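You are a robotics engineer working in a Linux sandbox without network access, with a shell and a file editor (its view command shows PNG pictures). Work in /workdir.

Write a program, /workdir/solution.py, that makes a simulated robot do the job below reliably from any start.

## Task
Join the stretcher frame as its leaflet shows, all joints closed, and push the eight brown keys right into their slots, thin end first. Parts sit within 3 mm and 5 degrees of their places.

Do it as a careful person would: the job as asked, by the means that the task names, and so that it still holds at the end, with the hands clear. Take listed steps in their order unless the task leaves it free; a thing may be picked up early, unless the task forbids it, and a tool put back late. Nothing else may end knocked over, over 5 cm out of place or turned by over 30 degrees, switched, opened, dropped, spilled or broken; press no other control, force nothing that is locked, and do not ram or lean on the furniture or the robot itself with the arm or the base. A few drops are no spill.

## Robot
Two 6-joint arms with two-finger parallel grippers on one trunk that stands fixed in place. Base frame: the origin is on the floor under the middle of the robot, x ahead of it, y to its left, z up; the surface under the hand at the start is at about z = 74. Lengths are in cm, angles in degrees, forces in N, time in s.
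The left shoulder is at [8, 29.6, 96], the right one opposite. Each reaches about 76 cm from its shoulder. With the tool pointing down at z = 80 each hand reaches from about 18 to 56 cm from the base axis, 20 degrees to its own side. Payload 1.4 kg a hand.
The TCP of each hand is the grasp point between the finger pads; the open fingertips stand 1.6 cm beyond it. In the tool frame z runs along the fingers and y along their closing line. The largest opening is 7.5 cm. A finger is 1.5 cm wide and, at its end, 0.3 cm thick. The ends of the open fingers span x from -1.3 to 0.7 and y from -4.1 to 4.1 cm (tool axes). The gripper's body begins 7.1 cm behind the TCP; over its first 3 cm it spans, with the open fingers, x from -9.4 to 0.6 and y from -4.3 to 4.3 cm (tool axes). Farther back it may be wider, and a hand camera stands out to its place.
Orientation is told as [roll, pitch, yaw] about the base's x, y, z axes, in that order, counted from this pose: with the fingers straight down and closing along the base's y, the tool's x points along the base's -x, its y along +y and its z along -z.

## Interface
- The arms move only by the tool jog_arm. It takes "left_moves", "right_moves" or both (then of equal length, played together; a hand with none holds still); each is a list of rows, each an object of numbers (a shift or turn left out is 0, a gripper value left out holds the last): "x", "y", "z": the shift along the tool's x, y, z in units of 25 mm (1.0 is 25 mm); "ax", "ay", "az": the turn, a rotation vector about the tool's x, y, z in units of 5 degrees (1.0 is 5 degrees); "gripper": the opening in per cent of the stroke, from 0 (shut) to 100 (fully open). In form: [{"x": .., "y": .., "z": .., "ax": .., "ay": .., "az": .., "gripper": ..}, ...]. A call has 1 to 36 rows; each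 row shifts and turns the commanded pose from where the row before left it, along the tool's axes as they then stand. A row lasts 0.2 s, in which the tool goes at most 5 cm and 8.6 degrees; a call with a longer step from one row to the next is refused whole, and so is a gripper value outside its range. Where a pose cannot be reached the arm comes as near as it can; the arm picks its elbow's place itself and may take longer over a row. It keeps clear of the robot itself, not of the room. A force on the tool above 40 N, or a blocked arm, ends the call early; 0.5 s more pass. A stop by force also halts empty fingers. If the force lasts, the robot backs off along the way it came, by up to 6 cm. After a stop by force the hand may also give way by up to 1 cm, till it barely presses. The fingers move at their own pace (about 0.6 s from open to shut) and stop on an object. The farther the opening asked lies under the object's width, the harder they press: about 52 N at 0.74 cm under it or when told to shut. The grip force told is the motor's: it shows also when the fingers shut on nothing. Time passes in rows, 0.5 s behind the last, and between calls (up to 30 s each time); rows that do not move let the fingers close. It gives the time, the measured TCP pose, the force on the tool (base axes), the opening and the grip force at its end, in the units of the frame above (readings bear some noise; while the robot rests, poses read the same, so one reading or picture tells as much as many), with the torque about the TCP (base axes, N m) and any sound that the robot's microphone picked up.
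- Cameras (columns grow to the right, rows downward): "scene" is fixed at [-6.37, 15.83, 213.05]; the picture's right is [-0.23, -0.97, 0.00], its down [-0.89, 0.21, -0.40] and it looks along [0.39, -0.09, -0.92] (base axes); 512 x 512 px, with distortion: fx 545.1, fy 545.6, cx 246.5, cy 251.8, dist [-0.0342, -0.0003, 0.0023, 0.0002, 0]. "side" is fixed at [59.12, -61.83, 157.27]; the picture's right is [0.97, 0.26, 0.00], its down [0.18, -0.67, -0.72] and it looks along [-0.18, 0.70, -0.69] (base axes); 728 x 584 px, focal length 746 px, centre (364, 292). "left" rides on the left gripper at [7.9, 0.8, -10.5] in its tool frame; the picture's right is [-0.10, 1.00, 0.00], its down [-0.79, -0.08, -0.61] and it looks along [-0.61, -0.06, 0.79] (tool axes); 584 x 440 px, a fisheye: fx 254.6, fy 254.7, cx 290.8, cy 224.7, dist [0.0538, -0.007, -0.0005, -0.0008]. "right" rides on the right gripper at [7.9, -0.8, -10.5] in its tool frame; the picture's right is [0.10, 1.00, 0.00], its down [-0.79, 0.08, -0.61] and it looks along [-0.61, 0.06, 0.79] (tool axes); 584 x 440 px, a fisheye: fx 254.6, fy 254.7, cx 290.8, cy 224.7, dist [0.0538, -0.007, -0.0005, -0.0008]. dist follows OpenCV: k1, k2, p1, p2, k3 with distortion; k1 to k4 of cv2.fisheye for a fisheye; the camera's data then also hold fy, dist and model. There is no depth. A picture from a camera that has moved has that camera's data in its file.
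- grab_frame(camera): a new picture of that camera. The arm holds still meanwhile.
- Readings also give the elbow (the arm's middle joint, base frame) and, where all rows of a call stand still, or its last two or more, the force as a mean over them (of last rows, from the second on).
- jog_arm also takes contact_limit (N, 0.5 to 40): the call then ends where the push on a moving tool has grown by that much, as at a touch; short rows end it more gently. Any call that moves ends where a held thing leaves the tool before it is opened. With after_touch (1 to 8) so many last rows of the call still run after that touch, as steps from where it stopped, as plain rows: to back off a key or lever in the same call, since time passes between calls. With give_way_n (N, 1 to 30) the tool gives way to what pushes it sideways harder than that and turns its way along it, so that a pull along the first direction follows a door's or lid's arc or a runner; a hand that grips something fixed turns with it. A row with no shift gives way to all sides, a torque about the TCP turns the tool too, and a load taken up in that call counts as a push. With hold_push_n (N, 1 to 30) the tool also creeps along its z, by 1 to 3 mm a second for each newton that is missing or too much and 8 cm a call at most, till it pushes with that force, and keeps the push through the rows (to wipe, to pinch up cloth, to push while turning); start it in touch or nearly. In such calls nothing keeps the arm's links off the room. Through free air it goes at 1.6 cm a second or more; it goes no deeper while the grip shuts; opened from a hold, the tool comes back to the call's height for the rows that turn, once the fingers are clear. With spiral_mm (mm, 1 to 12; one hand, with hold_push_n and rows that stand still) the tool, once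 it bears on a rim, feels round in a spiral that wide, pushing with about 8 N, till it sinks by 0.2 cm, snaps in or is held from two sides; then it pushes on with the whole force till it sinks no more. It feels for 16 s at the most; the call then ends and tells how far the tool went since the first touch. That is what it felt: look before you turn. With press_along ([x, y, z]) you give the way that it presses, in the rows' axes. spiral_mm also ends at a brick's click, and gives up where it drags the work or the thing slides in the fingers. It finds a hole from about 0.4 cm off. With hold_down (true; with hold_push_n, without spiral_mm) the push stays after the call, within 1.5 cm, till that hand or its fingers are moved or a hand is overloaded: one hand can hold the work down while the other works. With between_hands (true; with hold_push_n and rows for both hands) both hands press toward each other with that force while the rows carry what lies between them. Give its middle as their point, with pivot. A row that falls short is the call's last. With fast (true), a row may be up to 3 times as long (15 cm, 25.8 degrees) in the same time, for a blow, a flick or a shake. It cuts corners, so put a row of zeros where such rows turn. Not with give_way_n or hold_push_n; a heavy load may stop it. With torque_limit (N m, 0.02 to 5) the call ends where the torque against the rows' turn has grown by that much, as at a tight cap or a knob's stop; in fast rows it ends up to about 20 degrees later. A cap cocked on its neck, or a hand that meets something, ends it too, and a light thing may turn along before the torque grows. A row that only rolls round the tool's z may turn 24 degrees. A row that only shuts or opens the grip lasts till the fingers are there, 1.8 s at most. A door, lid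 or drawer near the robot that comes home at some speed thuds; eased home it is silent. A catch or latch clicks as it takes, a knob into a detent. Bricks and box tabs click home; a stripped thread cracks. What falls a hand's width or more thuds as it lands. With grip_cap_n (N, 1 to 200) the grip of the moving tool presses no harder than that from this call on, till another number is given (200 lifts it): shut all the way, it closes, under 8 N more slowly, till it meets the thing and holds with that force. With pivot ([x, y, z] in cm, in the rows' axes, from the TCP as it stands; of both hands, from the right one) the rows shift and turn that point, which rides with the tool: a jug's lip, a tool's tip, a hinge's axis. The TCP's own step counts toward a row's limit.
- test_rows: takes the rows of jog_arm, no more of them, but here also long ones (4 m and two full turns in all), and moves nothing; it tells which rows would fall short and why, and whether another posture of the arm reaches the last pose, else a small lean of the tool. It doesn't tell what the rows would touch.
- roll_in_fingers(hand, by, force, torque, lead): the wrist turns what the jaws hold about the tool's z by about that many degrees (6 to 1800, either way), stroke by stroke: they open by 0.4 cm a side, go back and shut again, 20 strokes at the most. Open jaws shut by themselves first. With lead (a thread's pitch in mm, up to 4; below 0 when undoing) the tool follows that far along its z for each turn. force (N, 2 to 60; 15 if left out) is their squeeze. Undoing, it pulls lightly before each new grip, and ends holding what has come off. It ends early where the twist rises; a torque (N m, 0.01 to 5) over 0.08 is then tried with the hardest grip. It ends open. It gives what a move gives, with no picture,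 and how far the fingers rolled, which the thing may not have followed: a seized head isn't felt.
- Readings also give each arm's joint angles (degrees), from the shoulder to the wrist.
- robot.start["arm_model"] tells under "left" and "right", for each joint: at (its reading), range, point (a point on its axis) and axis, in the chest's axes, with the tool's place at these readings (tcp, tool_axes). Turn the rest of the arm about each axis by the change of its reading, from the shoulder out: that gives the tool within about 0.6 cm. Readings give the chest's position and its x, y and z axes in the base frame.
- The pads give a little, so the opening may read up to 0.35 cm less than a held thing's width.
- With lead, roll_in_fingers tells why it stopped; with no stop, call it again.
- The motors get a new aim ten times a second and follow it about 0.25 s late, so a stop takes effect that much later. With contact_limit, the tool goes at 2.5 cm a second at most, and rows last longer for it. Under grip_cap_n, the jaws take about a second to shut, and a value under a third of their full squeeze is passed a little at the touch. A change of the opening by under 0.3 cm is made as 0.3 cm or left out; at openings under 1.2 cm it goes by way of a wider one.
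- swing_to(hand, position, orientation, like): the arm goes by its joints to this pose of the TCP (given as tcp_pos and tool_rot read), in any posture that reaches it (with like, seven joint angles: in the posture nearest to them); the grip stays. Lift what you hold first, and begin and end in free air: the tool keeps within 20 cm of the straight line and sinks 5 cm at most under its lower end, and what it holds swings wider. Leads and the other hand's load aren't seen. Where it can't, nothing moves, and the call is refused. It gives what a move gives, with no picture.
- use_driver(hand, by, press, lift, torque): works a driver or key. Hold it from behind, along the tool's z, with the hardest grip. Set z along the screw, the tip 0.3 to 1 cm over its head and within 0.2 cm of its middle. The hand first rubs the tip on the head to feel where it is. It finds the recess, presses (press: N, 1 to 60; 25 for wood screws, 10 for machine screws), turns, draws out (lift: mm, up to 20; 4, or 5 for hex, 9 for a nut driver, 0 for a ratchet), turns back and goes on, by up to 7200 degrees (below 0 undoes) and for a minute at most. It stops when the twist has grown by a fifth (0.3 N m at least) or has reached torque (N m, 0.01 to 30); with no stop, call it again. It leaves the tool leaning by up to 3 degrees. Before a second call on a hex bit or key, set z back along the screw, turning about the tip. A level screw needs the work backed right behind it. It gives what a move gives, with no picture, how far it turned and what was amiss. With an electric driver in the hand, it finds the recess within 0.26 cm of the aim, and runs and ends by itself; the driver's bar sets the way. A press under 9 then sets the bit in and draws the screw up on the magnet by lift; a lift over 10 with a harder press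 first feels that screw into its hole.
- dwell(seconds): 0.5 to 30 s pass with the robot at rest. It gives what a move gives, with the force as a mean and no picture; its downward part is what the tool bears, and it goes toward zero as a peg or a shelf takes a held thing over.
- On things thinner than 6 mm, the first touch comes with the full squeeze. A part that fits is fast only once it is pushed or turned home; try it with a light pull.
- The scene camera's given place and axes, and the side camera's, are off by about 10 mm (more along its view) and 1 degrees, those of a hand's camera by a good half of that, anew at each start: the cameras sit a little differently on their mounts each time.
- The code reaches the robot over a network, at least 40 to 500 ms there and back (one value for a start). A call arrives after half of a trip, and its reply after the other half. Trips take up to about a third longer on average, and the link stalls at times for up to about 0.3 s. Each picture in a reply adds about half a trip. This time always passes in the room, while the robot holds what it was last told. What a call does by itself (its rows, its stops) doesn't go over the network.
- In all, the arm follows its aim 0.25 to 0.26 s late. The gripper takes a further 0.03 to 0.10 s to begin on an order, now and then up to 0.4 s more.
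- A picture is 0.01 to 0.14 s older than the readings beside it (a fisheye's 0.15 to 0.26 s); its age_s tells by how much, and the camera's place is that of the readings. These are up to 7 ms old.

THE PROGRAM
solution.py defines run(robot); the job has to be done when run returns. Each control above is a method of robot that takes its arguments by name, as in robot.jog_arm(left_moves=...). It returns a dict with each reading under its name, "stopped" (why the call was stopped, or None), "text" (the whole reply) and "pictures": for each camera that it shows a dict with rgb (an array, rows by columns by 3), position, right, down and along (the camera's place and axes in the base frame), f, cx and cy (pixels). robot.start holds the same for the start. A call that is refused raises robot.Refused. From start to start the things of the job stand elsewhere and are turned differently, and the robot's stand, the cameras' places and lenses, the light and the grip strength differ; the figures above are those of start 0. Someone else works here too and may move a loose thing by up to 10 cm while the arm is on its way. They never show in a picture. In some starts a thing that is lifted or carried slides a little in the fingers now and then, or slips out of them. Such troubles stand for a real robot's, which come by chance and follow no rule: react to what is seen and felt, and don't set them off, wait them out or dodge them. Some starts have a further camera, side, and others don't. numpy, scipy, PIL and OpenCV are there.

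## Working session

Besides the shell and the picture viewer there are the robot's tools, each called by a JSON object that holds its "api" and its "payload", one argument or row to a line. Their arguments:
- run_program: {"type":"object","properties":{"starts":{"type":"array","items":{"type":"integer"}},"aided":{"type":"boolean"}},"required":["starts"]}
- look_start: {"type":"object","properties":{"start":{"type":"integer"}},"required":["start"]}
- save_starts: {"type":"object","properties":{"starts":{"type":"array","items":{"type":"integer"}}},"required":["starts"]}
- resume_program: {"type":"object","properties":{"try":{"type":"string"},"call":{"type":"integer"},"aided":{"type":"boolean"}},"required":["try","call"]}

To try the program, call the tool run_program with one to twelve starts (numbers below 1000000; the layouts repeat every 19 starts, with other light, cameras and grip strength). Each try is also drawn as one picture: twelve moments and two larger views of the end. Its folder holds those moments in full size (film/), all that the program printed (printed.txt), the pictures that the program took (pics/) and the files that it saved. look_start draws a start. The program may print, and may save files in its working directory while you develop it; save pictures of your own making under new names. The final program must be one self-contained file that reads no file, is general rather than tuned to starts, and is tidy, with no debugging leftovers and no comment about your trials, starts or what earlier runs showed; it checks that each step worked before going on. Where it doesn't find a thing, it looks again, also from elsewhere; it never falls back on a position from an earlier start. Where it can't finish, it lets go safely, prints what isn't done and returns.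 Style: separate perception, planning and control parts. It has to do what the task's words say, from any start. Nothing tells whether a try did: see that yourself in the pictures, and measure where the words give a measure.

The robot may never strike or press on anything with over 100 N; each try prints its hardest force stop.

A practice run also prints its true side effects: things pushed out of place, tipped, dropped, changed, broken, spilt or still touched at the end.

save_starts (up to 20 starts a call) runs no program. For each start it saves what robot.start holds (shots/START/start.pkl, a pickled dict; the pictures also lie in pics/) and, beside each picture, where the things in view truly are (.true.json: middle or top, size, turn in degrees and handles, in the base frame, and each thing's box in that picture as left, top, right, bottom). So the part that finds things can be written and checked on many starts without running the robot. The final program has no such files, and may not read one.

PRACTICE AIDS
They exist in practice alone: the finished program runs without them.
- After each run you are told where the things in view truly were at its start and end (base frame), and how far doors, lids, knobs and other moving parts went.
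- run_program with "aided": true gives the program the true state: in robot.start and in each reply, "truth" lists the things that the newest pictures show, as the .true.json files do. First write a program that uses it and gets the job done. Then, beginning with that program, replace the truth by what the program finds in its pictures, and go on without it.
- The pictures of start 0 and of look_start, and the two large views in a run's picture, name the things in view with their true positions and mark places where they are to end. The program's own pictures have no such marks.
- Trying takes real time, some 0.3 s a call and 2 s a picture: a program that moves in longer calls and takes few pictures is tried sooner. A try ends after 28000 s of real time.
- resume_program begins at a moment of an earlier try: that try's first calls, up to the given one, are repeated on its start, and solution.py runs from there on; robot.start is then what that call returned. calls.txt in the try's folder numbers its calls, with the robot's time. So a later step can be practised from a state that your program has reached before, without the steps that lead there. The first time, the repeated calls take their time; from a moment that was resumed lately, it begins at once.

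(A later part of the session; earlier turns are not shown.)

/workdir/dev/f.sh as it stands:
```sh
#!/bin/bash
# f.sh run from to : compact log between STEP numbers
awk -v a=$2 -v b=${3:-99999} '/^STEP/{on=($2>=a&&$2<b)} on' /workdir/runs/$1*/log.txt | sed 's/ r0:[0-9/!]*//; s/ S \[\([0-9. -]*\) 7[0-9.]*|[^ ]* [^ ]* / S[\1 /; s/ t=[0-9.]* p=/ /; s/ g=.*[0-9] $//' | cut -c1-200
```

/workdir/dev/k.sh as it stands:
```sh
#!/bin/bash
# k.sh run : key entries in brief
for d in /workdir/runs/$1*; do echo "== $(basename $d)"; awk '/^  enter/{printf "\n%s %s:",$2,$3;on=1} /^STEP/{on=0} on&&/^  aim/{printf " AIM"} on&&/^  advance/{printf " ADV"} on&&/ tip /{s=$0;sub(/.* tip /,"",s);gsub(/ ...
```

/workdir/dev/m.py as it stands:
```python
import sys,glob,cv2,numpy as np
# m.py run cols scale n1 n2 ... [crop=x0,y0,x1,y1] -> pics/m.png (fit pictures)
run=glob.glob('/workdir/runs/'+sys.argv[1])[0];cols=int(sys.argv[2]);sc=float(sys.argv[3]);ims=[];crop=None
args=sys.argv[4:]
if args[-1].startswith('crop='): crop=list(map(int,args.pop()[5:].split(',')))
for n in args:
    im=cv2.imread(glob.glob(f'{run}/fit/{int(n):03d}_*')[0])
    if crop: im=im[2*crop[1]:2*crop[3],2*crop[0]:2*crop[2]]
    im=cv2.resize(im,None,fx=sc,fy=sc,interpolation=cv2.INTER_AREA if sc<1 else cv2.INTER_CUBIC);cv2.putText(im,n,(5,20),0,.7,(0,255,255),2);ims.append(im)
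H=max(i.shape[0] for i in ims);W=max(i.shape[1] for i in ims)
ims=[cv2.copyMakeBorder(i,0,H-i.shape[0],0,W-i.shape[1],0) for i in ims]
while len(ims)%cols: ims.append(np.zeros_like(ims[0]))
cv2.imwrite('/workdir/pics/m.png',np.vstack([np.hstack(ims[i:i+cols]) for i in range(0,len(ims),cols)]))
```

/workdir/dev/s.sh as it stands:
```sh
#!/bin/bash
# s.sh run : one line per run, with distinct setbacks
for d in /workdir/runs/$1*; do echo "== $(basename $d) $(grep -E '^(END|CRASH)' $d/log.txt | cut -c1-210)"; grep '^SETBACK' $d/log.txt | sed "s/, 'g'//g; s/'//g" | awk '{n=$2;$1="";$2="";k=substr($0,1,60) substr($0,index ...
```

{"api": "run_program", "payload": {
  "starts": [0,1,2,3,5,14,15,16],
  "aided": true
}}

```text
start 0: the program ran to its end; ended at 1552 s after 986 calls; force stops 0; side effects: none; picture: runs/029_start0/film.png
truly, at the start (base frame, cm): stamped stretcher bar middle [63.6, 36.6, 75.7], turned -105.0 degrees; long stretcher bar middle [31.4, 15.6, 75.7], turned 93.0 degrees; short stretcher bar middle [50.4, 9.7, 75.7], turned 176.0 degrees; short stretcher bar middle [48.7, 46.9, 75.7], turned -33.0 degrees; cross brace middle [45.0, 23.0, 75.7], turned 84.0 degrees; canvas key middle [39.1, -7.5, 75.9], turned -177.0 degrees; canvas key middle [39.5, -15.5, 75.9], turned -177.0 degrees; canvas key middle [44.3, -7.2, 75.9], turned -177.0 degrees; canvas key middle [44.7, -15.2, 75.9], turned -177.0 degrees; canvas key middle [49.5, -7.0, 75.9], turned -177.0 degrees; canvas key middle [49.9, -14.9, 75.9], turned -177.0 degrees; canvas key middle [54.6, -6.7, 75.9], turned -177.0 degrees; canvas key middle [55.0, -14.7, 75.9], turned -177.0 degrees; paint box middle [48.8, -42.0, 75.3], turned -90.0 degrees; green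 small tube middle [49.4, -35.4, 75.4], turned -90.0 degrees; yellow small tube middle [49.4, -48.6, 75.4], turned 90.0 degrees
truly, at the end (base frame, cm): stamped stretcher bar middle [57.2, 26.9, 75.7], turned -90.0 degrees; long stretcher bar middle [40.4, 27.2, 75.7], turned 90.0 degrees; short stretcher bar middle [48.7, 8.6, 75.7], turned 89.0 degrees; short stretcher bar middle [48.9, 45.4, 75.7], turned -91.0 degrees; cross brace middle [48.8, 27.0, 75.7], turned 89.0 degrees; canvas key middle [42.3, 40.3, 75.7], turned 90.0 degrees; canvas key middle [45.8, 43.7, 75.7], turned 3.0 degrees; canvas key middle [42.2, 14.0, 75.7], turned 90.0 degrees; canvas key middle [45.6, 10.4, 75.7], turned 179.0 degrees; canvas key middle [55.3, 13.8, 75.7], turned -91.0 degrees; canvas key middle [51.9, 10.4, 75.7], turned -179.0 degrees; canvas key middle [55.5, 40.1, 75.7], turned -90.0 degrees; canvas key middle [52.1, 43.7, 75.7], turned -1.0 degrees; dipper cup middle [34.0, 61.5, 75.7], turned 90.0 degrees; dipper cup middle [42.0, 61.5, 75.7], turned 90.0 degrees; head rail middle [34.0, 73.5, 74.6], turned -90.0 degrees

start 1: the program ran to its end; ended at 1139 s after 697 calls; force stops 0; side effects: easel canvas was pushed out of place; picture: runs/029_start1/film.png
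truly, at the start (base frame, cm): stamped stretcher bar middle [67.3, 9.3, 75.7], turned 89.0 degrees; long stretcher bar middle [45.0, 16.0, 75.7], turned 68.0 degrees; short stretcher bar middle [73.8, 50.9, 75.7], turned -7.0 degrees; short stretcher bar middle [49.1, 55.6, 75.7], turned 87.0 degrees; cross brace middle [50.2, 43.2, 75.7], turned 89.0 degrees; canvas key middle [39.6, -10.9, 75.9], turned 180.0 degrees; canvas key middle [39.6, -18.9, 75.9], turned 180.0 degrees; canvas key middle [44.8, -10.9, 75.9], turned 180.0 degrees; canvas key middle [44.8, -18.9, 75.9], turned 180.0 degrees; canvas key middle [50.0, -10.9, 75.9], turned 180.0 degrees; canvas key middle [50.0, -18.9, 75.9], turned 180.0 degrees; canvas key middle [55.2, -10.9, 75.9], turned 180.0 degrees; canvas key middle [55.2, -18.9, 75.9], turned 180.0 degrees; paint box middle [53.8, -42.0, 75.3], turned -90.0 degrees; yellow small tube middle [54.4, -48.5, 75.4], turned 90.0 degrees; green small tube middle [54.4, -35.4, 75.4], turned -90.0 degrees
truly, at the end (base frame, cm): stamped stretcher bar middle [53.4, 71.7, 78.5], turned 5.0 degrees; long stretcher bar middle [54.5, 53.7, 77.6], turned -178.0 degrees; short stretcher bar middle [35.6, 61.7, 77.7], turned 3.0 degrees; short stretcher bar middle [72.7, 62.7, 77.4], turned -178.0 degrees; cross brace middle [54.0, 62.3, 78.0], turned -177.0 degrees; canvas key middle [39.6, -10.9, 75.9], turned 180.0 degrees; canvas key middle [39.6, -18.9, 75.9], turned 180.0 degrees; canvas key middle [44.8, -10.9, 75.9], turned 180.0 degrees; canvas key middle [44.8, -18.9, 75.9], turned 180.0 degrees; canvas key middle [59.7, 13.3, 74.2], turned -82.0 degrees; canvas key middle [50.0, -18.9, 75.9], turned 180.0 degrees; canvas key middle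 [40.5, 68.7, 78.0], turned 7.0 degrees; canvas key middle [55.2, -18.9, 75.9], turned 180.0 degrees; dipper cup middle [39.4, 61.6, 75.7], turned 88.0 degrees; dipper cup middle [47.0, 61.5, 75.7], turned 90.0 degrees; head rail middle [39.0, 73.5, 74.6], turned -90.0 degrees
Stopped: a part can't be found
Not done: the frame is not joined, and the keys are not in.

start 2: the program ran to its end; ended at 1562 s after 970 calls; force stops 0; side effects: none; picture: runs/029_start2/film.png
truly, at the start (base frame, cm): stamped stretcher bar middle [61.9, 2.1, 75.7], turned -91.0 degrees; long stretcher bar middle [34.0, 1.1, 75.7], turned 90.0 degrees; short stretcher bar middle [48.1, -5.4, 75.7], turned 64.0 degrees; short stretcher bar middle [43.1, 34.0, 75.7], turned 103.0 degrees; cross brace middle [64.7, 32.3, 75.7], turned 132.0 degrees; canvas key middle [39.5, -25.9, 75.9], turned -178.0 degrees; canvas key middle [39.7, -33.9, 75.9], turned -178.0 degrees; canvas key middle [44.7, -25.7, 75.9], turned -178.0 degrees; canvas key middle [44.9, -33.7, 75.9], turned -178.0 degrees; canvas key middle [49.9, -25.6, 75.9], turned -178.0 degrees; canvas key middle [50.1, -33.5, 75.9], turned -178.0 degrees; canvas key middle [55.1, -25.4, 75.9], turned -178.0 degrees; canvas key middle [55.3, -33.4, 75.9], turned -178.0 degrees; key rest middle [47.4, -30.1, 74.8], turned -88.0 degrees; green small tube middle [49.4, -50.4, 75.4], turned -90.0 degrees; black small tube middle [54.6, -50.4, 75.4], turned -90.0 degrees
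truly, at the end (base frame, cm): stamped stretcher bar middle [60.1, 2.8, 75.7], turned -90.0 degrees; long stretcher bar middle [43.3, 2.8, 75.7], turned 90.0 degrees; short stretcher bar middle [51.6, -15.6, 75.7], turned 90.0 degrees; short stretcher bar middle [51.7, 21.2, 75.7], turned -90.0 degrees; cross brace middle [51.7, 2.8, 75.7], turned 90.0 degrees; canvas key middle [45.1, 16.0, 75.7], turned 89.0 degrees; canvas key middle [54.9, 19.5, 75.7], turned 0.0 degrees; canvas key middle [45.0, -10.3, 75.7], turned 90.0 degrees; canvas key middle [48.4, -13.9, 75.7], turned 179.0 degrees; canvas key middle [58.2, -10.5, 75.7], turned -88.0 degrees; canvas key middle [48.6, 19.5, 75.7], turned 1.0 degrees; canvas key middle [58.4, 15.9, 75.7], turned -90.0 degrees; canvas key middle [54.8, -13.9, 75.7], turned -180.0 degrees; dipper cup middle [34.0, 46.5, 75.7], turned 90.0 degrees; head rail middle [34.0, 58.5, 74.6], turned -90.0 degrees; star knob middle [41.5, 55.0, 74.7], turned 90.0 degrees

start 3: the program ran to its end; ended at 1461 s after 864 calls; force stops 0; side effects: none; picture: runs/029_start3/film.png
truly, at the start (base frame, cm): stamped stretcher bar middle [54.6, 14.2, 75.7], turned -89.0 degrees; long stretcher bar middle [25.6, 5.6, 75.7], turned 88.0 degrees; short stretcher bar middle [39.2, 13.3, 75.7], turned 83.0 degrees; short stretcher bar middle [34.6, 39.1, 75.7], turned -111.0 degrees; cross brace middle [55.2, 39.6, 75.7], turned -93.0 degrees; canvas key middle [36.1, -10.6, 75.9], turned 177.0 degrees; canvas key middle [35.7, -18.6, 75.9], turned 177.0 degrees; canvas key middle [41.3, -10.9, 75.9], turned 177.0 degrees; canvas key middle [40.9, -18.9, 75.9], turned 177.0 degrees; canvas key middle [46.5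, -11.2, 75.9], turned 177.0 degrees; canvas key middle [46.1, -19.2, 75.9], turned 177.0 degrees; canvas key middle [51.7, -11.5, 75.9], turned 177.0 degrees; canvas key middle [51.3, -19.5, 75.9], turned 177.0 degrees; paint box middle [43.8, -47.0, 75.3], turned -90.0 degrees; green small tube middle [44.4, -40.4, 75.4], turned -90.0 degrees; yellow small tube middle [44.4, -53.6, 75.4], turned 90.0 degrees
truly, at the end (base frame, cm): stamped stretcher bar middle [51.9, 18.2, 75.7], turned -85.0 degrees; long stretcher bar middle [35.0, 17.1, 75.7], turned 95.0 degrees; short stretcher bar middle [45.2, -0.7, 75.7], turned 94.0 degrees; short stretcher bar middle [41.8, 36.0, 75.7], turned -86.0 degrees; cross brace middle [43.5, 17.6, 75.7], turned -86.0 degrees; canvas key middle [38.1, 4.2, 75.7], turned 95.0 degrees; canvas key middle [41.9, 0.8, 75.7], turned -178.0 degrees; canvas key middle [48.8, 31.1, 75.7], turned -84.0 degrees; canvas key middle [48.2, 1.3, 75.7], turned -173.0 degrees; canvas key middle [51.2, 4.8, 75.7], turned -84.0 degrees; canvas key middle [25.9, -16.3, 74.2], turned -90.0 degrees; canvas key middle [35.5, 30.4, 75.7], turned 95.0 degrees; canvas key middle [38.7, 34.1, 75.7], turned 4.0 degrees; dipper cup middle [29.0, 56.5, 75.7], turned 90.0 degrees; dipper cup middle [37.0, 56.5, 75.7], turned 90.0 degrees; star knob middle [36.5, 65.0, 74.7], turned 90.0 degrees
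Not done: a joint is not closed.
Not done: 1 of the keys are not right in.

start 5: the program ran to its end; ended at 2224 s after 1408 calls; force stops 0; side effects: none; picture: runs/029_start5/film.png
truly, at the start (base frame, cm): stamped stretcher bar middle [69.1, -4.3, 75.7], turned 99.0 degrees; long stretcher bar middle [30.4, -2.4, 75.7], turned 88.0 degrees; short stretcher bar middle [54.7, 20.3, 75.7], turned 92.0 degrees; short stretcher bar middle [44.7, 30.9, 75.7], turned 92.0 degrees; cross brace middle [52.6, 3.3, 75.7], turned 142.0 degrees; canvas key middle [40.7, -23.6, 75.9], turned -156.0 degrees; canvas key middle [44.0, -30.9, 75.9], turned -156.0 degrees; canvas key middle [45.5, -21.5, 75.9], turned -156.0 degrees; canvas key middle [48.7, -28.8, 75.9], turned -156.0 degrees; canvas key middle [50.3, -19.4, 75.9], turned -156.0 degrees; canvas key middle [53.5, -26.7, 75.9], turned -156.0 degrees; canvas key middle [55.0, -17.3, 75.9], turned -156.0 degrees; canvas key middle [58.2, -24.6, 75.9], turned -156.0 degrees; green small tube middle [49.4, -55.4, 75.4], turned -90.0 degrees; paint box middle [48.8, -62.0, 75.3], turned -90.0 degrees; yellow small tube middle [49.4, -68.6, 75.4], turned 90.0 degrees
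truly, at the end (base frame, cm): stamped stretcher bar middle [52.4, 16.2, 75.6], turned 95.0 degrees; long stretcher bar middle [28.4, 16.8, 75.7], turned 90.0 degrees; short stretcher bar middle [60.4, 28.8, 75.7], turned 18.0 degrees; short stretcher bar middle [42.6, 3.0, 75.6], turned -177.0 degrees; cross brace middle [36.4, -7.9, 75.7], turned 88.0 degrees; canvas key middle [40.7, -23.6, 75.9], turned -156.0 degrees; canvas key middle [44.0, -30.9, 75.9], turned -156.0 degrees; canvas key middle [45.5, -21.5, 75.9], turned -156.0 degrees; canvas key middle [48.7, -28.8, 75.9], turned -156.0 degrees; canvas key middle [50.3, -19.4, 75.9], turned -156.0 degrees; canvas key middle [53.5, -26.7, 75.9], turned -156.0 degrees; canvas key middle [55.0, -17.3, 75.9], turned -156.0 degrees; canvas key middle [58.2, -24.6, 75.9], turned -156.0 degrees; head rail middle [34.0, 53.5, 74.6], turned -90.0 degrees; dipper cup middle [34.0, 41.5, 75.7], turned 90.0 degrees; star knob middle [41.5, 50.0, 74.7], turned 90.0 degrees
Stopped: the part has slid in the fingers
Not done: the frame is not joined, and the keys are not in.

start 14: the program ran to its end; ended at 1744 s after 1032 calls; force stops 0; side effects: none; picture: runs/029_start14/film.png
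truly, at the start (base frame, cm): stamped stretcher bar middle [62.6, 10.1, 75.7], turned -92.0 degrees; long stretcher bar middle [31.0, 9.9, 75.7], turned 92.0 degrees; short stretcher bar middle [47.4, -0.1, 75.7], turned 63.0 degrees; short stretcher bar middle [45.4, 30.0, 75.7], turned 121.0 degrees; cross brace middle [48.4, 19.1, 75.7], turned -100.0 degrees; canvas key middle [39.8, -18.7, 75.9], turned -174.0 degrees; canvas key middle [40.7, -26.7, 75.9], turned -174.0 degrees; canvas key middle [45.0, -18.2, 75.9], turned -174.0 degrees; canvas key middle [45.9, -26.1, 75.9], turned -174.0 degrees; canvas key middle [50.2, -17.6, 75.9], turned -174.0 degrees; canvas key middle [51.1, -25.5, 75.9], turned -174.0 degrees; canvas key middle [55.3, -17.0, 75.9], turned -174.0 degrees; canvas key middle [56.2, -24.9, 75.9], turned -174.0 degrees; key rest middle [48.1, -22.3, 74.8], turned -84.0 degrees; green small tube middle [49.4, -45.4, 75.4], turned -90.0 degrees; black small tube middle [54.6, -45.4, 75.4], turned -90.0 degrees
truly, at the end (base frame, cm): stamped stretcher bar middle [60.8, 25.4, 75.7], turned -83.0 degrees; long stretcher bar middle [44.0, 23.7, 75.7], turned 97.0 degrees; short stretcher bar middle [54.7, 6.3, 75.7], turned 96.0 degrees; short stretcher bar middle [50.1, 42.8, 75.7], turned -84.0 degrees; cross brace middle [52.4, 24.5, 75.7], turned -84.0 degrees; canvas key middle [44.1, 37.0, 75.7], turned 97.0 degrees; canvas key middle [53.5, 41.4, 75.7], turned 5.0 degrees; canvas key middle [47.5, 10.8, 75.7], turned 97.0 degrees; canvas key middle [47.1, 40.7, 75.7], turned 8.0 degrees; canvas key middle [60.5, 12.1, 75.7], turned -84.0 degrees; canvas key middle [51.3, 7.7, 75.7], turned -175.0 degrees; canvas key middle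 [57.3, 38.2, 75.7], turned -80.0 degrees; canvas key middle [57.6, 8.3, 75.7], turned -173.0 degrees; dipper cup middle [34.0, 51.5, 75.7], turned 90.0 degrees; head rail middle [34.0, 63.5, 74.6], turned -90.0 degrees; dipper cup middle [42.0, 51.5, 75.7], turned 90.0 degrees
Not done: a joint is not closed.

start 15: the program ran to its end; ended at 1773 s after 1057 calls; force stops 0; side effects: none; picture: runs/029_start15/film.png
truly, at the start (base frame, cm): stamped stretcher bar middle [64.7, 14.9, 75.7], turned -91.0 degrees; long stretcher bar middle [59.1, 28.1, 75.7], turned 92.0 degrees; short stretcher bar middle [38.5, 28.9, 75.7], turned -15.0 degrees; short stretcher bar middle [48.5, 27.9, 75.7], turned 166.0 degrees; cross brace middle [72.9, 24.8, 75.7], turned -177.0 degrees; canvas key middle [38.5, -9.6, 75.9], turned -177.0 degrees; canvas key middle [39.0, -17.5, 75.9], turned -177.0 degrees; canvas key middle [43.7, -9.3, 75.9], turned -177.0 degrees; canvas key middle [44.1, -17.3, 75.9], turned -177.0 degrees; canvas key middle [48.9, -9.0, 75.9], turned -177.0 degrees; canvas key middle [49.3, -17.0, 75.9], turned -177.0 degrees; canvas key middle [54.1, -8.8, 75.9], turned -177.0 degrees; canvas key middle [54.5, -16.8, 75.9], turned -177.0 degrees; key rest middle [46.6, -13.6, 74.8], turned -87.0 degrees; dipper cup middle [39.0, 61.5, 75.7], turned 90.0 degrees; dipper cup middle [47.0, 61.5, 75.7], turned 90.0 degrees
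truly, at the end (base frame, cm): stamped stretcher bar middle [63.1, 28.2, 75.7], turned -83.0 degrees; long stretcher bar middle [46.2, 26.7, 75.7], turned 97.0 degrees; short stretcher bar middle [52.5, 45.7, 75.7], turned -85.0 degrees; short stretcher bar middle [56.8, 9.1, 75.7], turned 95.0 degrees; cross brace middle [54.7, 27.4, 75.7], turned -85.0 degrees; canvas key middle [46.4, 40.0, 75.7], turned 97.0 degrees; canvas key middle [55.8, 44.2, 75.7], turned 1.0 degrees; canvas key middle [49.6, 13.8, 75.7], turned 97.0 degrees; canvas key middle [49.5, 43.7, 75.7], turned 4.0 degrees; canvas key middle [62.6, 14.9, 75.7], turned -85.0 degrees; canvas key middle [53.4, 10.6, 75.7], turned -175.0 degrees; canvas key middle [59.7, 41.0, 75.7], turned -80.0 degrees; canvas key middle [59.8, 11.1, 75.7], turned -174.0 degrees; dipper cup middle [39.0, 61.5, 75.7], turned 90.0 degrees; dipper cup middle [47.0, 61.5, 75.7], turned 90.0 degrees; head rail middle [39.0, 73.5, 74.6], turned -90.0 degrees
Not done: a joint is not closed.

start 16: the program ran to its end; ended at 2123 s after 1140 calls; force stops 0; side effects: none; picture: runs/029_start16/film.png
truly, at the start (base frame, cm): stamped stretcher bar middle [70.5, -4.1, 75.7], turned -92.0 degrees; long stretcher bar middle [43.0, -5.2, 75.7], turned -93.0 degrees; short stretcher bar middle [56.1, 21.3, 75.7], turned -161.0 degrees; short stretcher bar middle [54.5, -11.9, 75.7], turned -24.0 degrees; cross brace middle [71.7, 24.3, 75.7], turned -109.0 degrees; canvas key middle [43.4, -30.9, 75.9], turned 178.0 degrees; canvas key middle [43.2, -38.9, 75.9], turned 178.0 degrees; canvas key middle [48.6, -31.0, 75.9], turned 178.0 degrees; canvas key middle [48.4, -39.0, 75.9], turned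 178.0 degrees; canvas key middle [53.8, -31.2, 75.9], turned 178.0 degrees; canvas key middle [53.6, -39.2, 75.9], turned 178.0 degrees; canvas key middle [59.0, -31.4, 75.9], turned 178.0 degrees; canvas key middle [58.8, -39.4, 75.9], turned 178.0 degrees; key rest middle [51.1, -35.5, 74.8], turned -92.0 degrees; green small tube middle [54.4, -55.4, 75.4], turned -90.0 degrees; black small tube middle [59.6, -55.4, 75.4], turned -90.0 degrees
truly, at the end (base frame, cm): stamped stretcher bar middle [63.8, -5.0, 75.7], turned -96.0 degrees; long stretcher bar middle [47.0, -3.6, 75.7], turned 84.0 degrees; short stretcher bar middle [57.4, 14.0, 75.7], turned -95.0 degrees; short stretcher bar middle [53.4, -22.6, 75.7], turned 85.0 degrees; cross brace middle [55.4, -4.3, 75.7], turned -95.0 degrees; canvas key middle [47.3, -16.9, 75.7], turned 84.0 degrees; canvas key middle [50.3, -20.6, 75.7], turned 175.0 degrees; canvas key middle [60.5, -17.9, 75.7], turned -97.0 degrees; canvas key middle [54.0, 12.5, 75.7], turned -5.0 degrees; canvas key middle [63.4, 8.3, 75.7], turned -96.0 degrees; canvas key middle [56.7, -21.1, 75.7], turned 178.0 degrees; canvas key middle [50.2, 9.3, 75.7], turned 83.0 degrees; canvas key middle [54.1, 9.5, 74.2], turned -8.0 degrees; head rail middle [39.0, 53.5, 74.6], turned -90.0 degrees; dipper cup middle [39.0, 41.5, 75.7], turned 90.0 degrees; star knob middle [46.5, 50.0, 74.7], turned 90.0 degrees
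Not done: a joint is not closed.
Not done: 1 of the keys are not right in.
```

```bash
cd /workdir; ls runs/029_start0 runs/029_start0/film | head -40 | tr '\n' ' '; dev/s.sh 029
```

```text
runs/029_start0: calls.txt ck film film.png fit log.txt pics printed.txt solution.py  runs/029_start0/film: 00_0s.png 01_54s.png 02_108s.png 03_158s.png 04_253s.png 05_389s.png 06_597s.png 07_785s.png 08_970s.png 09_1133s.png 10_1396s.png 11_1552s.png == 029_start0 END 985 s3[ 0.03  0.09 -0.2 ] s5[ 0.09  0.09 -0.07] b4[-0.    0.1   0.07] L2[0.12 0.13 0.02] keys 2.36 2.50 2.40 2.40 2.39 2.41 2.35 2.41 1524s cpu 115
   1x @ 869:  a key does not go in [key_up, bring, enter][key_up, bring, enter]
== 029_start1 END 696 b3[ 0.37  1.17 -2.09] keys 2.43 1205s cpu 82
   2x @ 23 37:  right hand out of reach, approached as far as the arm can [get_acquainted, see_holes, view, reach, move, play, send]
   1x @ 94:  the fingers are blocked [join, bring, take, descend][join, bring, take, descend]
== 029_start14 END 1031 s3[ 0.19  0.07 -1.13] s5[ 0.18  0.09 -1.24] b4[ 0.24  0.07 -1.21] L1[ 0.38  0.16 -0.  ] keys 2.34 2.36 2.40 2.40 2.42 2.39 2.40 2.41 1614s cpu 117
   1x @ 665:  the part has moved [key_up, bring, take, hover][key_up, bring, take, hover]
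== 029_start15 END 1056 s3[ 0.25  0.13 -1.7 ] s5[ 0.22  0.14 -1.72] b4[ 0.32  0.15 -1.74] L2[0.48 0.24 0.08] keys 2.27 2.40 2.39 2.39 2.41 2.39 2.41 2.39 1630s cpu 117
   1x @ 24:  right hand out of reach, approached as far as the arm can [get_acquainted, see_holes, view, reach, move, play, send]
== 029_start16 END 1139 s3[-0.32  0.11  1.82] s4[-0.27  0.12  1.82] b5[-0.28  0.13  1.75] L2[-0.53  0.18  0.1 ] keys 2.16 2.26 2.37 2.34 2.40 2.39 2.41 1828s cpu 143
   2x @ 105 305:  the part has slid in the fingers [join, bring, lift, look_[join, bring, lift, look_at_load]
   1x @ 113:  the fingers are blocked [join, bring, take, descend][join, bring, take, descend]
   1x @ 121:  stopped in row 9 (right hand): the force on the tool chang[join, bring, take, descend, steer, nudge, play, send]
   1x @ 322:  the part has slid in the fingers [join, bring, carry, look[join, bring, carry, look_at_load]
   1x @ 695:  a key does not go in [key_up, bring, enter][key_up, bring, enter]
   1x @ 959:  the fingers are blocked [key_up, bring, enter, descend][key_up, bring, enter, descend]
   8x @ 965 967 969 971:  a key cant be taken where it lies [key_up, bring][key_up, bring]
   6x @ 1133 1133 1133 1133:  no hand reaches the part [key_up, hold_for][key_up, hold_for]
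== 029_start2 END 969 s3[-0.03  0.07  0.04] s4[-0.01  0.03 -0.03] b5[-0.06  0.03  0.11] L1[-0.01  0.1   0.05] keys 2.50 2.39 2.42 2.28 2.41 2.42 2.38 2.41 1484s cpu 118
== 029_start3 END 863 s3[ 0.24  0.08 -1.68] s5[ 0.24  0.13 -1.8 ] b4[ 0.24  0.12 -1.66] L2[0.49 0.18 0.05] keys 2.32 2.54 2.43 2.45 2.42 2.41 2.44 1462s cpu 110
   1x @ 402:  the arm would be stretched [key_up, bring, enter, steer, n[key_up, bring, enter, steer, nudge, play]
   12x @ 697 700 769 772:  left hand out of reach, approached as far as the arm can [[key_up, bring, take, hover, reach, move, play, send]
== 029_start5 END 1407 S1(50.7,16.2,-85)f8.0 L2(26.9,16.1,-89)f7.6 b3(35.5,-8.5,-1)f0.0 s4(41.4,2.7,4)f0.0 s5(58.8,28.8,-71)f8.0 2074s cpu 226
   1x @ 109:  the part has moved [join, bring, take, hover][join, bring, take, hover]
   1x @ 160:  stopped in row 6 (left hand): the held thing left the tool[join, bring, carry, move, play, send]
   2x @ 254 742:  left hand out of reach, approached as far as the arm can [[join, slide, slide, line_up, steer, nudge, play, send]
   4x @ 451 557 665 957:  the arm would be stretched [join, slide, slide, line_up, s[join, slide, slide, line_up, steer, nudge, play]
   1x @ 975:  stopped in row 7 (right hand): the held thing left the too[join, bring, bring, carry, move, play, send]
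   32x @ 993 1006 1017 1029:  the part has slid in the fingers [join, bring, bring, lift[join, bring, bring, lift, look_at_load]
```

```bash
cd /workdir && grep -E '^STEP' runs/029_start1/log.txt | awk '$2>430' | cut -c1-170 | head -14; dev/k.sh 029_start1 | head -8 | cut -c1-400
```

```text
STEP 434 t=670.1 s4[ 0.06 -0.02 -0.45] s5[ 0.06  0.1  -0.42] b3[ 0.12  0.07 -0.21] L1[0.28 0.12 0.01] keys 
STEP 438 t=676.9 s4[ 0.05  0.02 -0.16] s5[ 0.04  0.13 -0.14] b3[ 0.01  0.05 -0.14] L1[ 0.09  0.08 -0.01] keys 
STEP 438 t=676.9 s4[ 0.05  0.02 -0.16] s5[ 0.04  0.07 -0.14] b3[ 0.01  0.05 -0.14] L1[ 0.09  0.08 -0.01] keys 
STEP 463 t=713.0 s4[ 0.   -0.    0.07] s5[-0.    0.12  0.01] b3[-0.03  0.05  0.01] L1[0.02 0.09 0.16] keys 
STEP 504 t=781.4 s4[-0.09  0.01 -0.  ] s5[-0.01  0.15 -0.05] b3[-0.11  0.06 -0.1 ] L1[-0.02  0.1   0.18] keys 1.60
STEP 517 t=804.6 s4[-0.08  0.04 -0.06] s5[-0.02  0.13 -0.  ] b3[-0.07  0.12 -0.1 ] L1[ 0.01  0.12 -0.02] keys 2.42
STEP 542 t=840.6 s4[-0.04  0.01  0.1 ] s5[0.   0.14 0.07] b3[ 0.02  0.1  -0.02] L1[0.01 0.12 0.12] keys 2.42
STEP 588 t=919.8 s4[ 0.28  2.98 -3.76] s5[ 0.44  0.61 -3.21] b3[ 0.51  1.6  -2.76] L1[ 0.84  1.67 -3.26] keys 2.42 1.43
STEP 616 t=958.5 s5[ 0.26  0.22 -3.79] b3[ 0.36  1.18 -2.2 ] L1[ 1.24  1.21 -3.09] keys 2.42
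STEP 642 t=990.1 s5[ 0.19  0.3  -3.96] b3[ 0.34  1.17 -2.06] keys 2.42
STEP 659 t=1017.5 s5[ 0.22  0.29 -3.98] b3[ 0.37  1.17 -2.09] keys 2.43
STEP 661 t=1022.6 s5[ 0.22  0.29 -3.98] b3[ 0.37  1.17 -2.09] keys 2.43
STEP 663 t=1028.8 b3[ 0.37  1.17 -2.09] keys 2.43
STEP 665 t=1035.3 b3[ 0.37  1.17 -2.09] keys 2.43
== 029_start1

left slot(S2,13.2): [-1.08 .07 -.01]o.09 AIM [-.06 .1 .44]o.10 [-.64 -.03 -.46]o.10 [-.29 . .1 ]o.11 ADV [.88 .13 .17]o.09 ADV [1.66 .1 .08]o.17
left slot(S2,-13.2): [-1.27 .3 -.33]o.25 AIM [-.09 -.18 1.67]o.25 [-.41 .04 .45]o.25 [.3 .1 -.6]o.26 ADV [.57 . -.19]o.23 ADV [.54 -. -.16]o1.50 ADV [.54 -.23 -.26]o2.44 ADV [1.28 -.37 -.28]o2.75
== 029_start14

left slot(S2,13.2): [-1.2 .03 .04]o.43 AIM [-.23 .11 .1 ]o.43 ADV [.54 .11 .15]o.40 ADV [1.73 .05 .09]o.36
left slot(S2,-13.2): [-1.26 .01 .03]o.43 AIM [-.19 -.13 -.06]o.43 ADV [.57 -.01 .11]o.45 ADV [1.57 . -.01]o.46
```

```bash
cd /workdir && dev/f.sh 029_start1/ 542 660 2>/dev/null | head -0; awk '/^STEP/{on=($2>=542&&$2<659)} on' runs/029_start1/log.txt | sed 's/ r0:[0-9/!]*//; s/ t=[0-9.]* p=/ /; s/ g=.*[0-9] $//; s/ grip \[[^]]*\]//' | grep -v '^    look' | awk '/^  enter/{f=1} f' | cut -c1-165 | grep -v '^      #\(59\|6\)' | head -90
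```

```text
  enter left slot(S2,-13.2)
      #561 l n=1 [53.24, 12.24, 78.55] r=[0.2, -18.2, 1.2] F=[-1.8, -0.1, 0.3] w=1.69
      #562 l n=4 [52.98, 12.32, 77.01] r=[0.7, -18.6, 1.6] F=[1.3, -0.9, 0.4] w=1.69
      #563 l n=1 [53.33, 12.18, 77.42] r=[0.5, -19.0, 1.7] F=[-2.7, 0.2, 0.8] w=1.69
      #564 l n=1 [53.13, 12.39, 77.25] r=[0.6, -18.6, 1.7] F=[2.9, -0.9, -1.1] w=1.69
      #565 l n=6 [53.06, 12.36, 77.19] r=[0.7, -18.7, 1.7] F=[2.8, -0.5, -0.6] w=1.73
      held k6 [55.79 13.53 75.33|0.5 -0.4 3.5] T[55.3, 13.2, 75.3] -86.0 tip [-1.27  0.3  -0.33] open 0.25
  aim left slot(S2,-13.2) 0.05
      #567 l n=12 [54.32, 12.11, 77.86] r=[0.4, -19.1, 1.9] F=[1.6, -0.3, -0.1] w=1.73
      #568 l n=6 [54.32, 12.15, 77.89] r=[0.5, -19.0, 1.9] F=[0.7, 0.0, 0.4] w=1.73
      held k6 [57.11 13.15 76.57|0.3 -18.4 2.7] T[56.5, 12.9, 76.1] -86.0 tip [-0.09 -0.18  1.67] open 0.25
      #570 l n=12 [54.02, 12.35, 76.82] r=[0.6, -18.8, 1.9] F=[-0.1, -0.6, -0.2] w=1.73
      #571 l n=6 [54.0, 12.32, 76.68] r=[0.6, -18.8, 1.9] F=[0.7, -0.3, 0.2] w=1.73
      held k6 [56.79 13.35 75.36|0.3 -18.0 2.8] T[56.2, 13.0, 74.9] -86.0 tip [-0.41  0.04  0.45] open 0.25
      #573 l n=10 [54.13, 12.28, 76.45] r=[0.5, -18.9, 1.9] F=[-2.4, 1.1, 1.0] w=1.73
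      #574 l n=6 [54.11, 12.35, 76.31] r=[0.6, -18.8, 1.9] F=[0.9, -0.1, 0.1] w=1.73
      held k6 [57.48 13.41 74.38|0.0 -16.3 3.6] T[56.3, 13.1, 74.5] -86.0 tip [ 0.3  0.1 -0.6] open 0.26
      #576 l n=7 [53.43, 12.31, 76.37] r=[0.7, -18.5, 1.6] F=[3.2, -1.2, -0.6] w=1.73
  advance left slot(S2,-13.2) [1.   0.06 0.01] 0.32 6
      #577 l n=27 [54.44, 12.31, 76.68] r=[0.5, -18.9, 2.0] F=[-1.4, 0.4, 0.6] w=1.73
      held k6 [57.82 13.36 74.79|-0.0 -16.3 3.6] T[56.6, 13.0, 75.0] -86.0 tip [ 0.57  0.   -0.19] open 0.23
  advance left slot(S2,-13.2) [1.18 0.07 0.01] 0.18 5
      #579 l n=16 [55.57, 12.34, 76.72] r=[0.6, -18.7, 1.9] F=[-3.5, 0.2, -0.1] w=1.73
      held k6 [58.89 13.38 74.84|0.1 -15.9 3.4] T[57.7, 13.0, 75.1] -86.0 tip [ 0.54 -0.   -0.16] open 1.50
  advance left slot(S2,-13.2) [1.21 0.07 0.01] 0.18 5
      #581 l n=16 [56.56, 12.39, 76.73] r=[1.0, -18.2, 1.5] F=[0.7, -0.1, 0.7] w=1.75
      held k6 [59.83 13.43 74.79|0.5 -14.9 3.3] T[58.6, 13.1, 75.1] -85.0 tip [ 0.54 -0.23 -0.26] open 2.44
  advance left slot(S2,-13.2) [1.21 0.07 0.01] 0.18 5
      #583 l n=16 [57.77, 12.45, 76.71] r=[1.0, -18.1, 1.8] F=[-3.5, 2.2, 0.5] w=1.73
      held k6 [61.03 13.55 74.77|0.3 -14.9 4.0] T[59.7, 13.3, 75.4] -84.0 tip [ 1.28 -0.37 -0.28] open 2.75
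      #585 l n=1 [57.85, 12.39, 76.52] r=[0.9, -18.4, 1.7] F=[5.0, -1.3, 1.2] w=1.75
      #586 l n=2 [57.87, 12.42, 76.47] r=[0.8, -18.6, 1.8] F=[3.1, -0.7, -0.2] w=2.32
      #587 l n=6 [56.72, 12.38, 80.77] r=[0.9, -18.6, 1.5] F=[3.6, -1.0, 0.0] w=2.32
STEP 588 t=919.8 s4[ 0.28  2.98 -3.76] s5[ 0.44  0.61 -3.21] b3[ 0.51  1.6  -2.76] L1[ 0.84  1.67 -3.26] keys 2.42 1.43
  slide L1[43.58 25.72 75.70|-0.0 0.1 -86.0] left hold(at3.1 flip0 p0 sk0) c0.2
  take L1[43.58 25.72 75.70|-0.0 0.1 -86.0] left hold(at3.1 flip0 p0 sk0)
      #589 l n=16 [43.51, 21.53, 80.99] r=[3.3, 0.6, -87.0] F=[1.6, -0.5, 0.0] w=4.82
      held L1 [43.48 25.70 75.68|-0.2 0.2 -86.8] T[43.0, 25.2, 75.7] 94.0 misfit [ 0.88  1.71 -4.16] off -0.06 S [61.95 27.21 75.70|-0.4 -0.0 97.4]
  ease left
  glide left 0.5
      held L1 [44.73 25.95 75.70|-0.0 0.0 -85.2] T[44.2, 25.2, 75.7] 95.0 misfit [ 1.03  1.3  -3.01] off 0.16 S [62.81 27.38 75.70|-0.4 -0.0 97.8]
  glide left -0.45
      held L1 [46.41 26.20 75.70|-0.0 0.0 -84.1] T[45.9, 25.3, 75.7] 96.0 misfit [ 1.16  1.3  -3.03] off 0.18 S [64.46 27.86 75.70|-0.4 -0.0 98.9]
  glide left -0.45
      held L1 [48.13 26.39 75.70|-0.0 0.0 -82.7] T[47.6, 25.4, 75.7] 98.0 misfit [ 1.2   1.28 -3.04] off 0.09 S [66.13 28.44 75.71|-0.4 0.0 100.3]
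STEP 616 t=958.5 s5[ 0.26  0.22 -3.79] b3[ 0.36  1.18 -2.2 ] L1[ 1.24  1.21 -3.09] keys 2.42
  slide L1[48.08 26.40 75.70|0.0 0.0 -82.7] left hold(at3.1 flip0 p0 sk0) c0.2
  take L1[48.08 26.40 75.70|0.0 0.0 -82.7] left hold(at3.1 flip0 p0 sk0)
      held L1 [48.07 26.39 75.69|0.1 0.2 -82.7] T[47.6, 25.4, 75.7] 98.0 misfit [ 1.23  1.25 -3.14] off 0.12 S [66.04 28.44 75.71|-0.4 0.0 100.4]
  ease left
  glide left 0.5
      held L1 [48.83 26.86 75.70|-0.0 0.0 -82.1] T[48.4, 25.6, 75.7] 98.0
  glide left -0.45
      held L1 [50.44 27.14 75.70|-0.0 0.0 -81.1] T[50.0, 25.7, 75.7] 99.0
  glide left -0.45
      held L1 [52.21 27.50 75.70|-0.0 0.0 -80.0] T[51.8, 26.1, 75.7] 100.0
STEP 642 t=990.1 s5[ 0.19  0.3  -3.96] b3[ 0.34  1.17 -2.06] keys 2.42
 bring s4[52.98 7.78 75.70|-0.1 -0.0 3.5]
 bring L1[52.14 27.47 75.70|0.0 0.0 -80.0]
  take L1[52.14 27.47 75.70|0.0 0.0 -80.0] left hold(at-2.9 flip0 p12 sk0)
      held L1 [52.11 27.35 75.95|-0.1 0.1 -80.1] T[51.8, 26.0, 76.0] 100.0
      held L1 [53.20 51.97 83.12|-3.2 1.0 -0.9] T[53.4, 51.5, 82.9] 179.0
  lay left [53.45 53.60 75.70|0.0 0.0 -0.0]
```

```bash
cd /workdir && grep 'look 56[69] \|look 57[258] ' runs/029_start1/log.txt | cut -c1-150; python3 dev/m.py 029_start1 3 1.1 566 569 572 575 578 580 crop=190,90,400,330
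```

```text
    look 566 left 0.3s r0:93/93 L1:89/90 S2:161/166 b3:126/133 s4:191/195 s5:36/37! k6:24/30 k11:20/37! k12:12/21!
    look 569 left 0.5s r0:87/87 L1:75/76 S2:155/164 b3:123/129 s4:202/205 s5:36/37! k6:21/31 k11:20/37! k12:12/21!
    look 572 left 0.3s r0:76/76 L1:73/74 S2:137/143 b3:120/127 s4:198/204 s5:36/37! k6:20/30 k11:20/37! k12:12/21!
    look 575 left 0.5s r0:71/71 L1:70/71 S2:152/158 b3:115/121 s4:199/202 s5:36/37! k6:17/23 k11:20/37! k12:12/21!
    look 578 left 0.2s r0:71/71 L1:61/62 S2:156/161 b3:117/125 s4:207/213 s5:36/37! k6:14/21 k11:20/37! k12:12/21!
```

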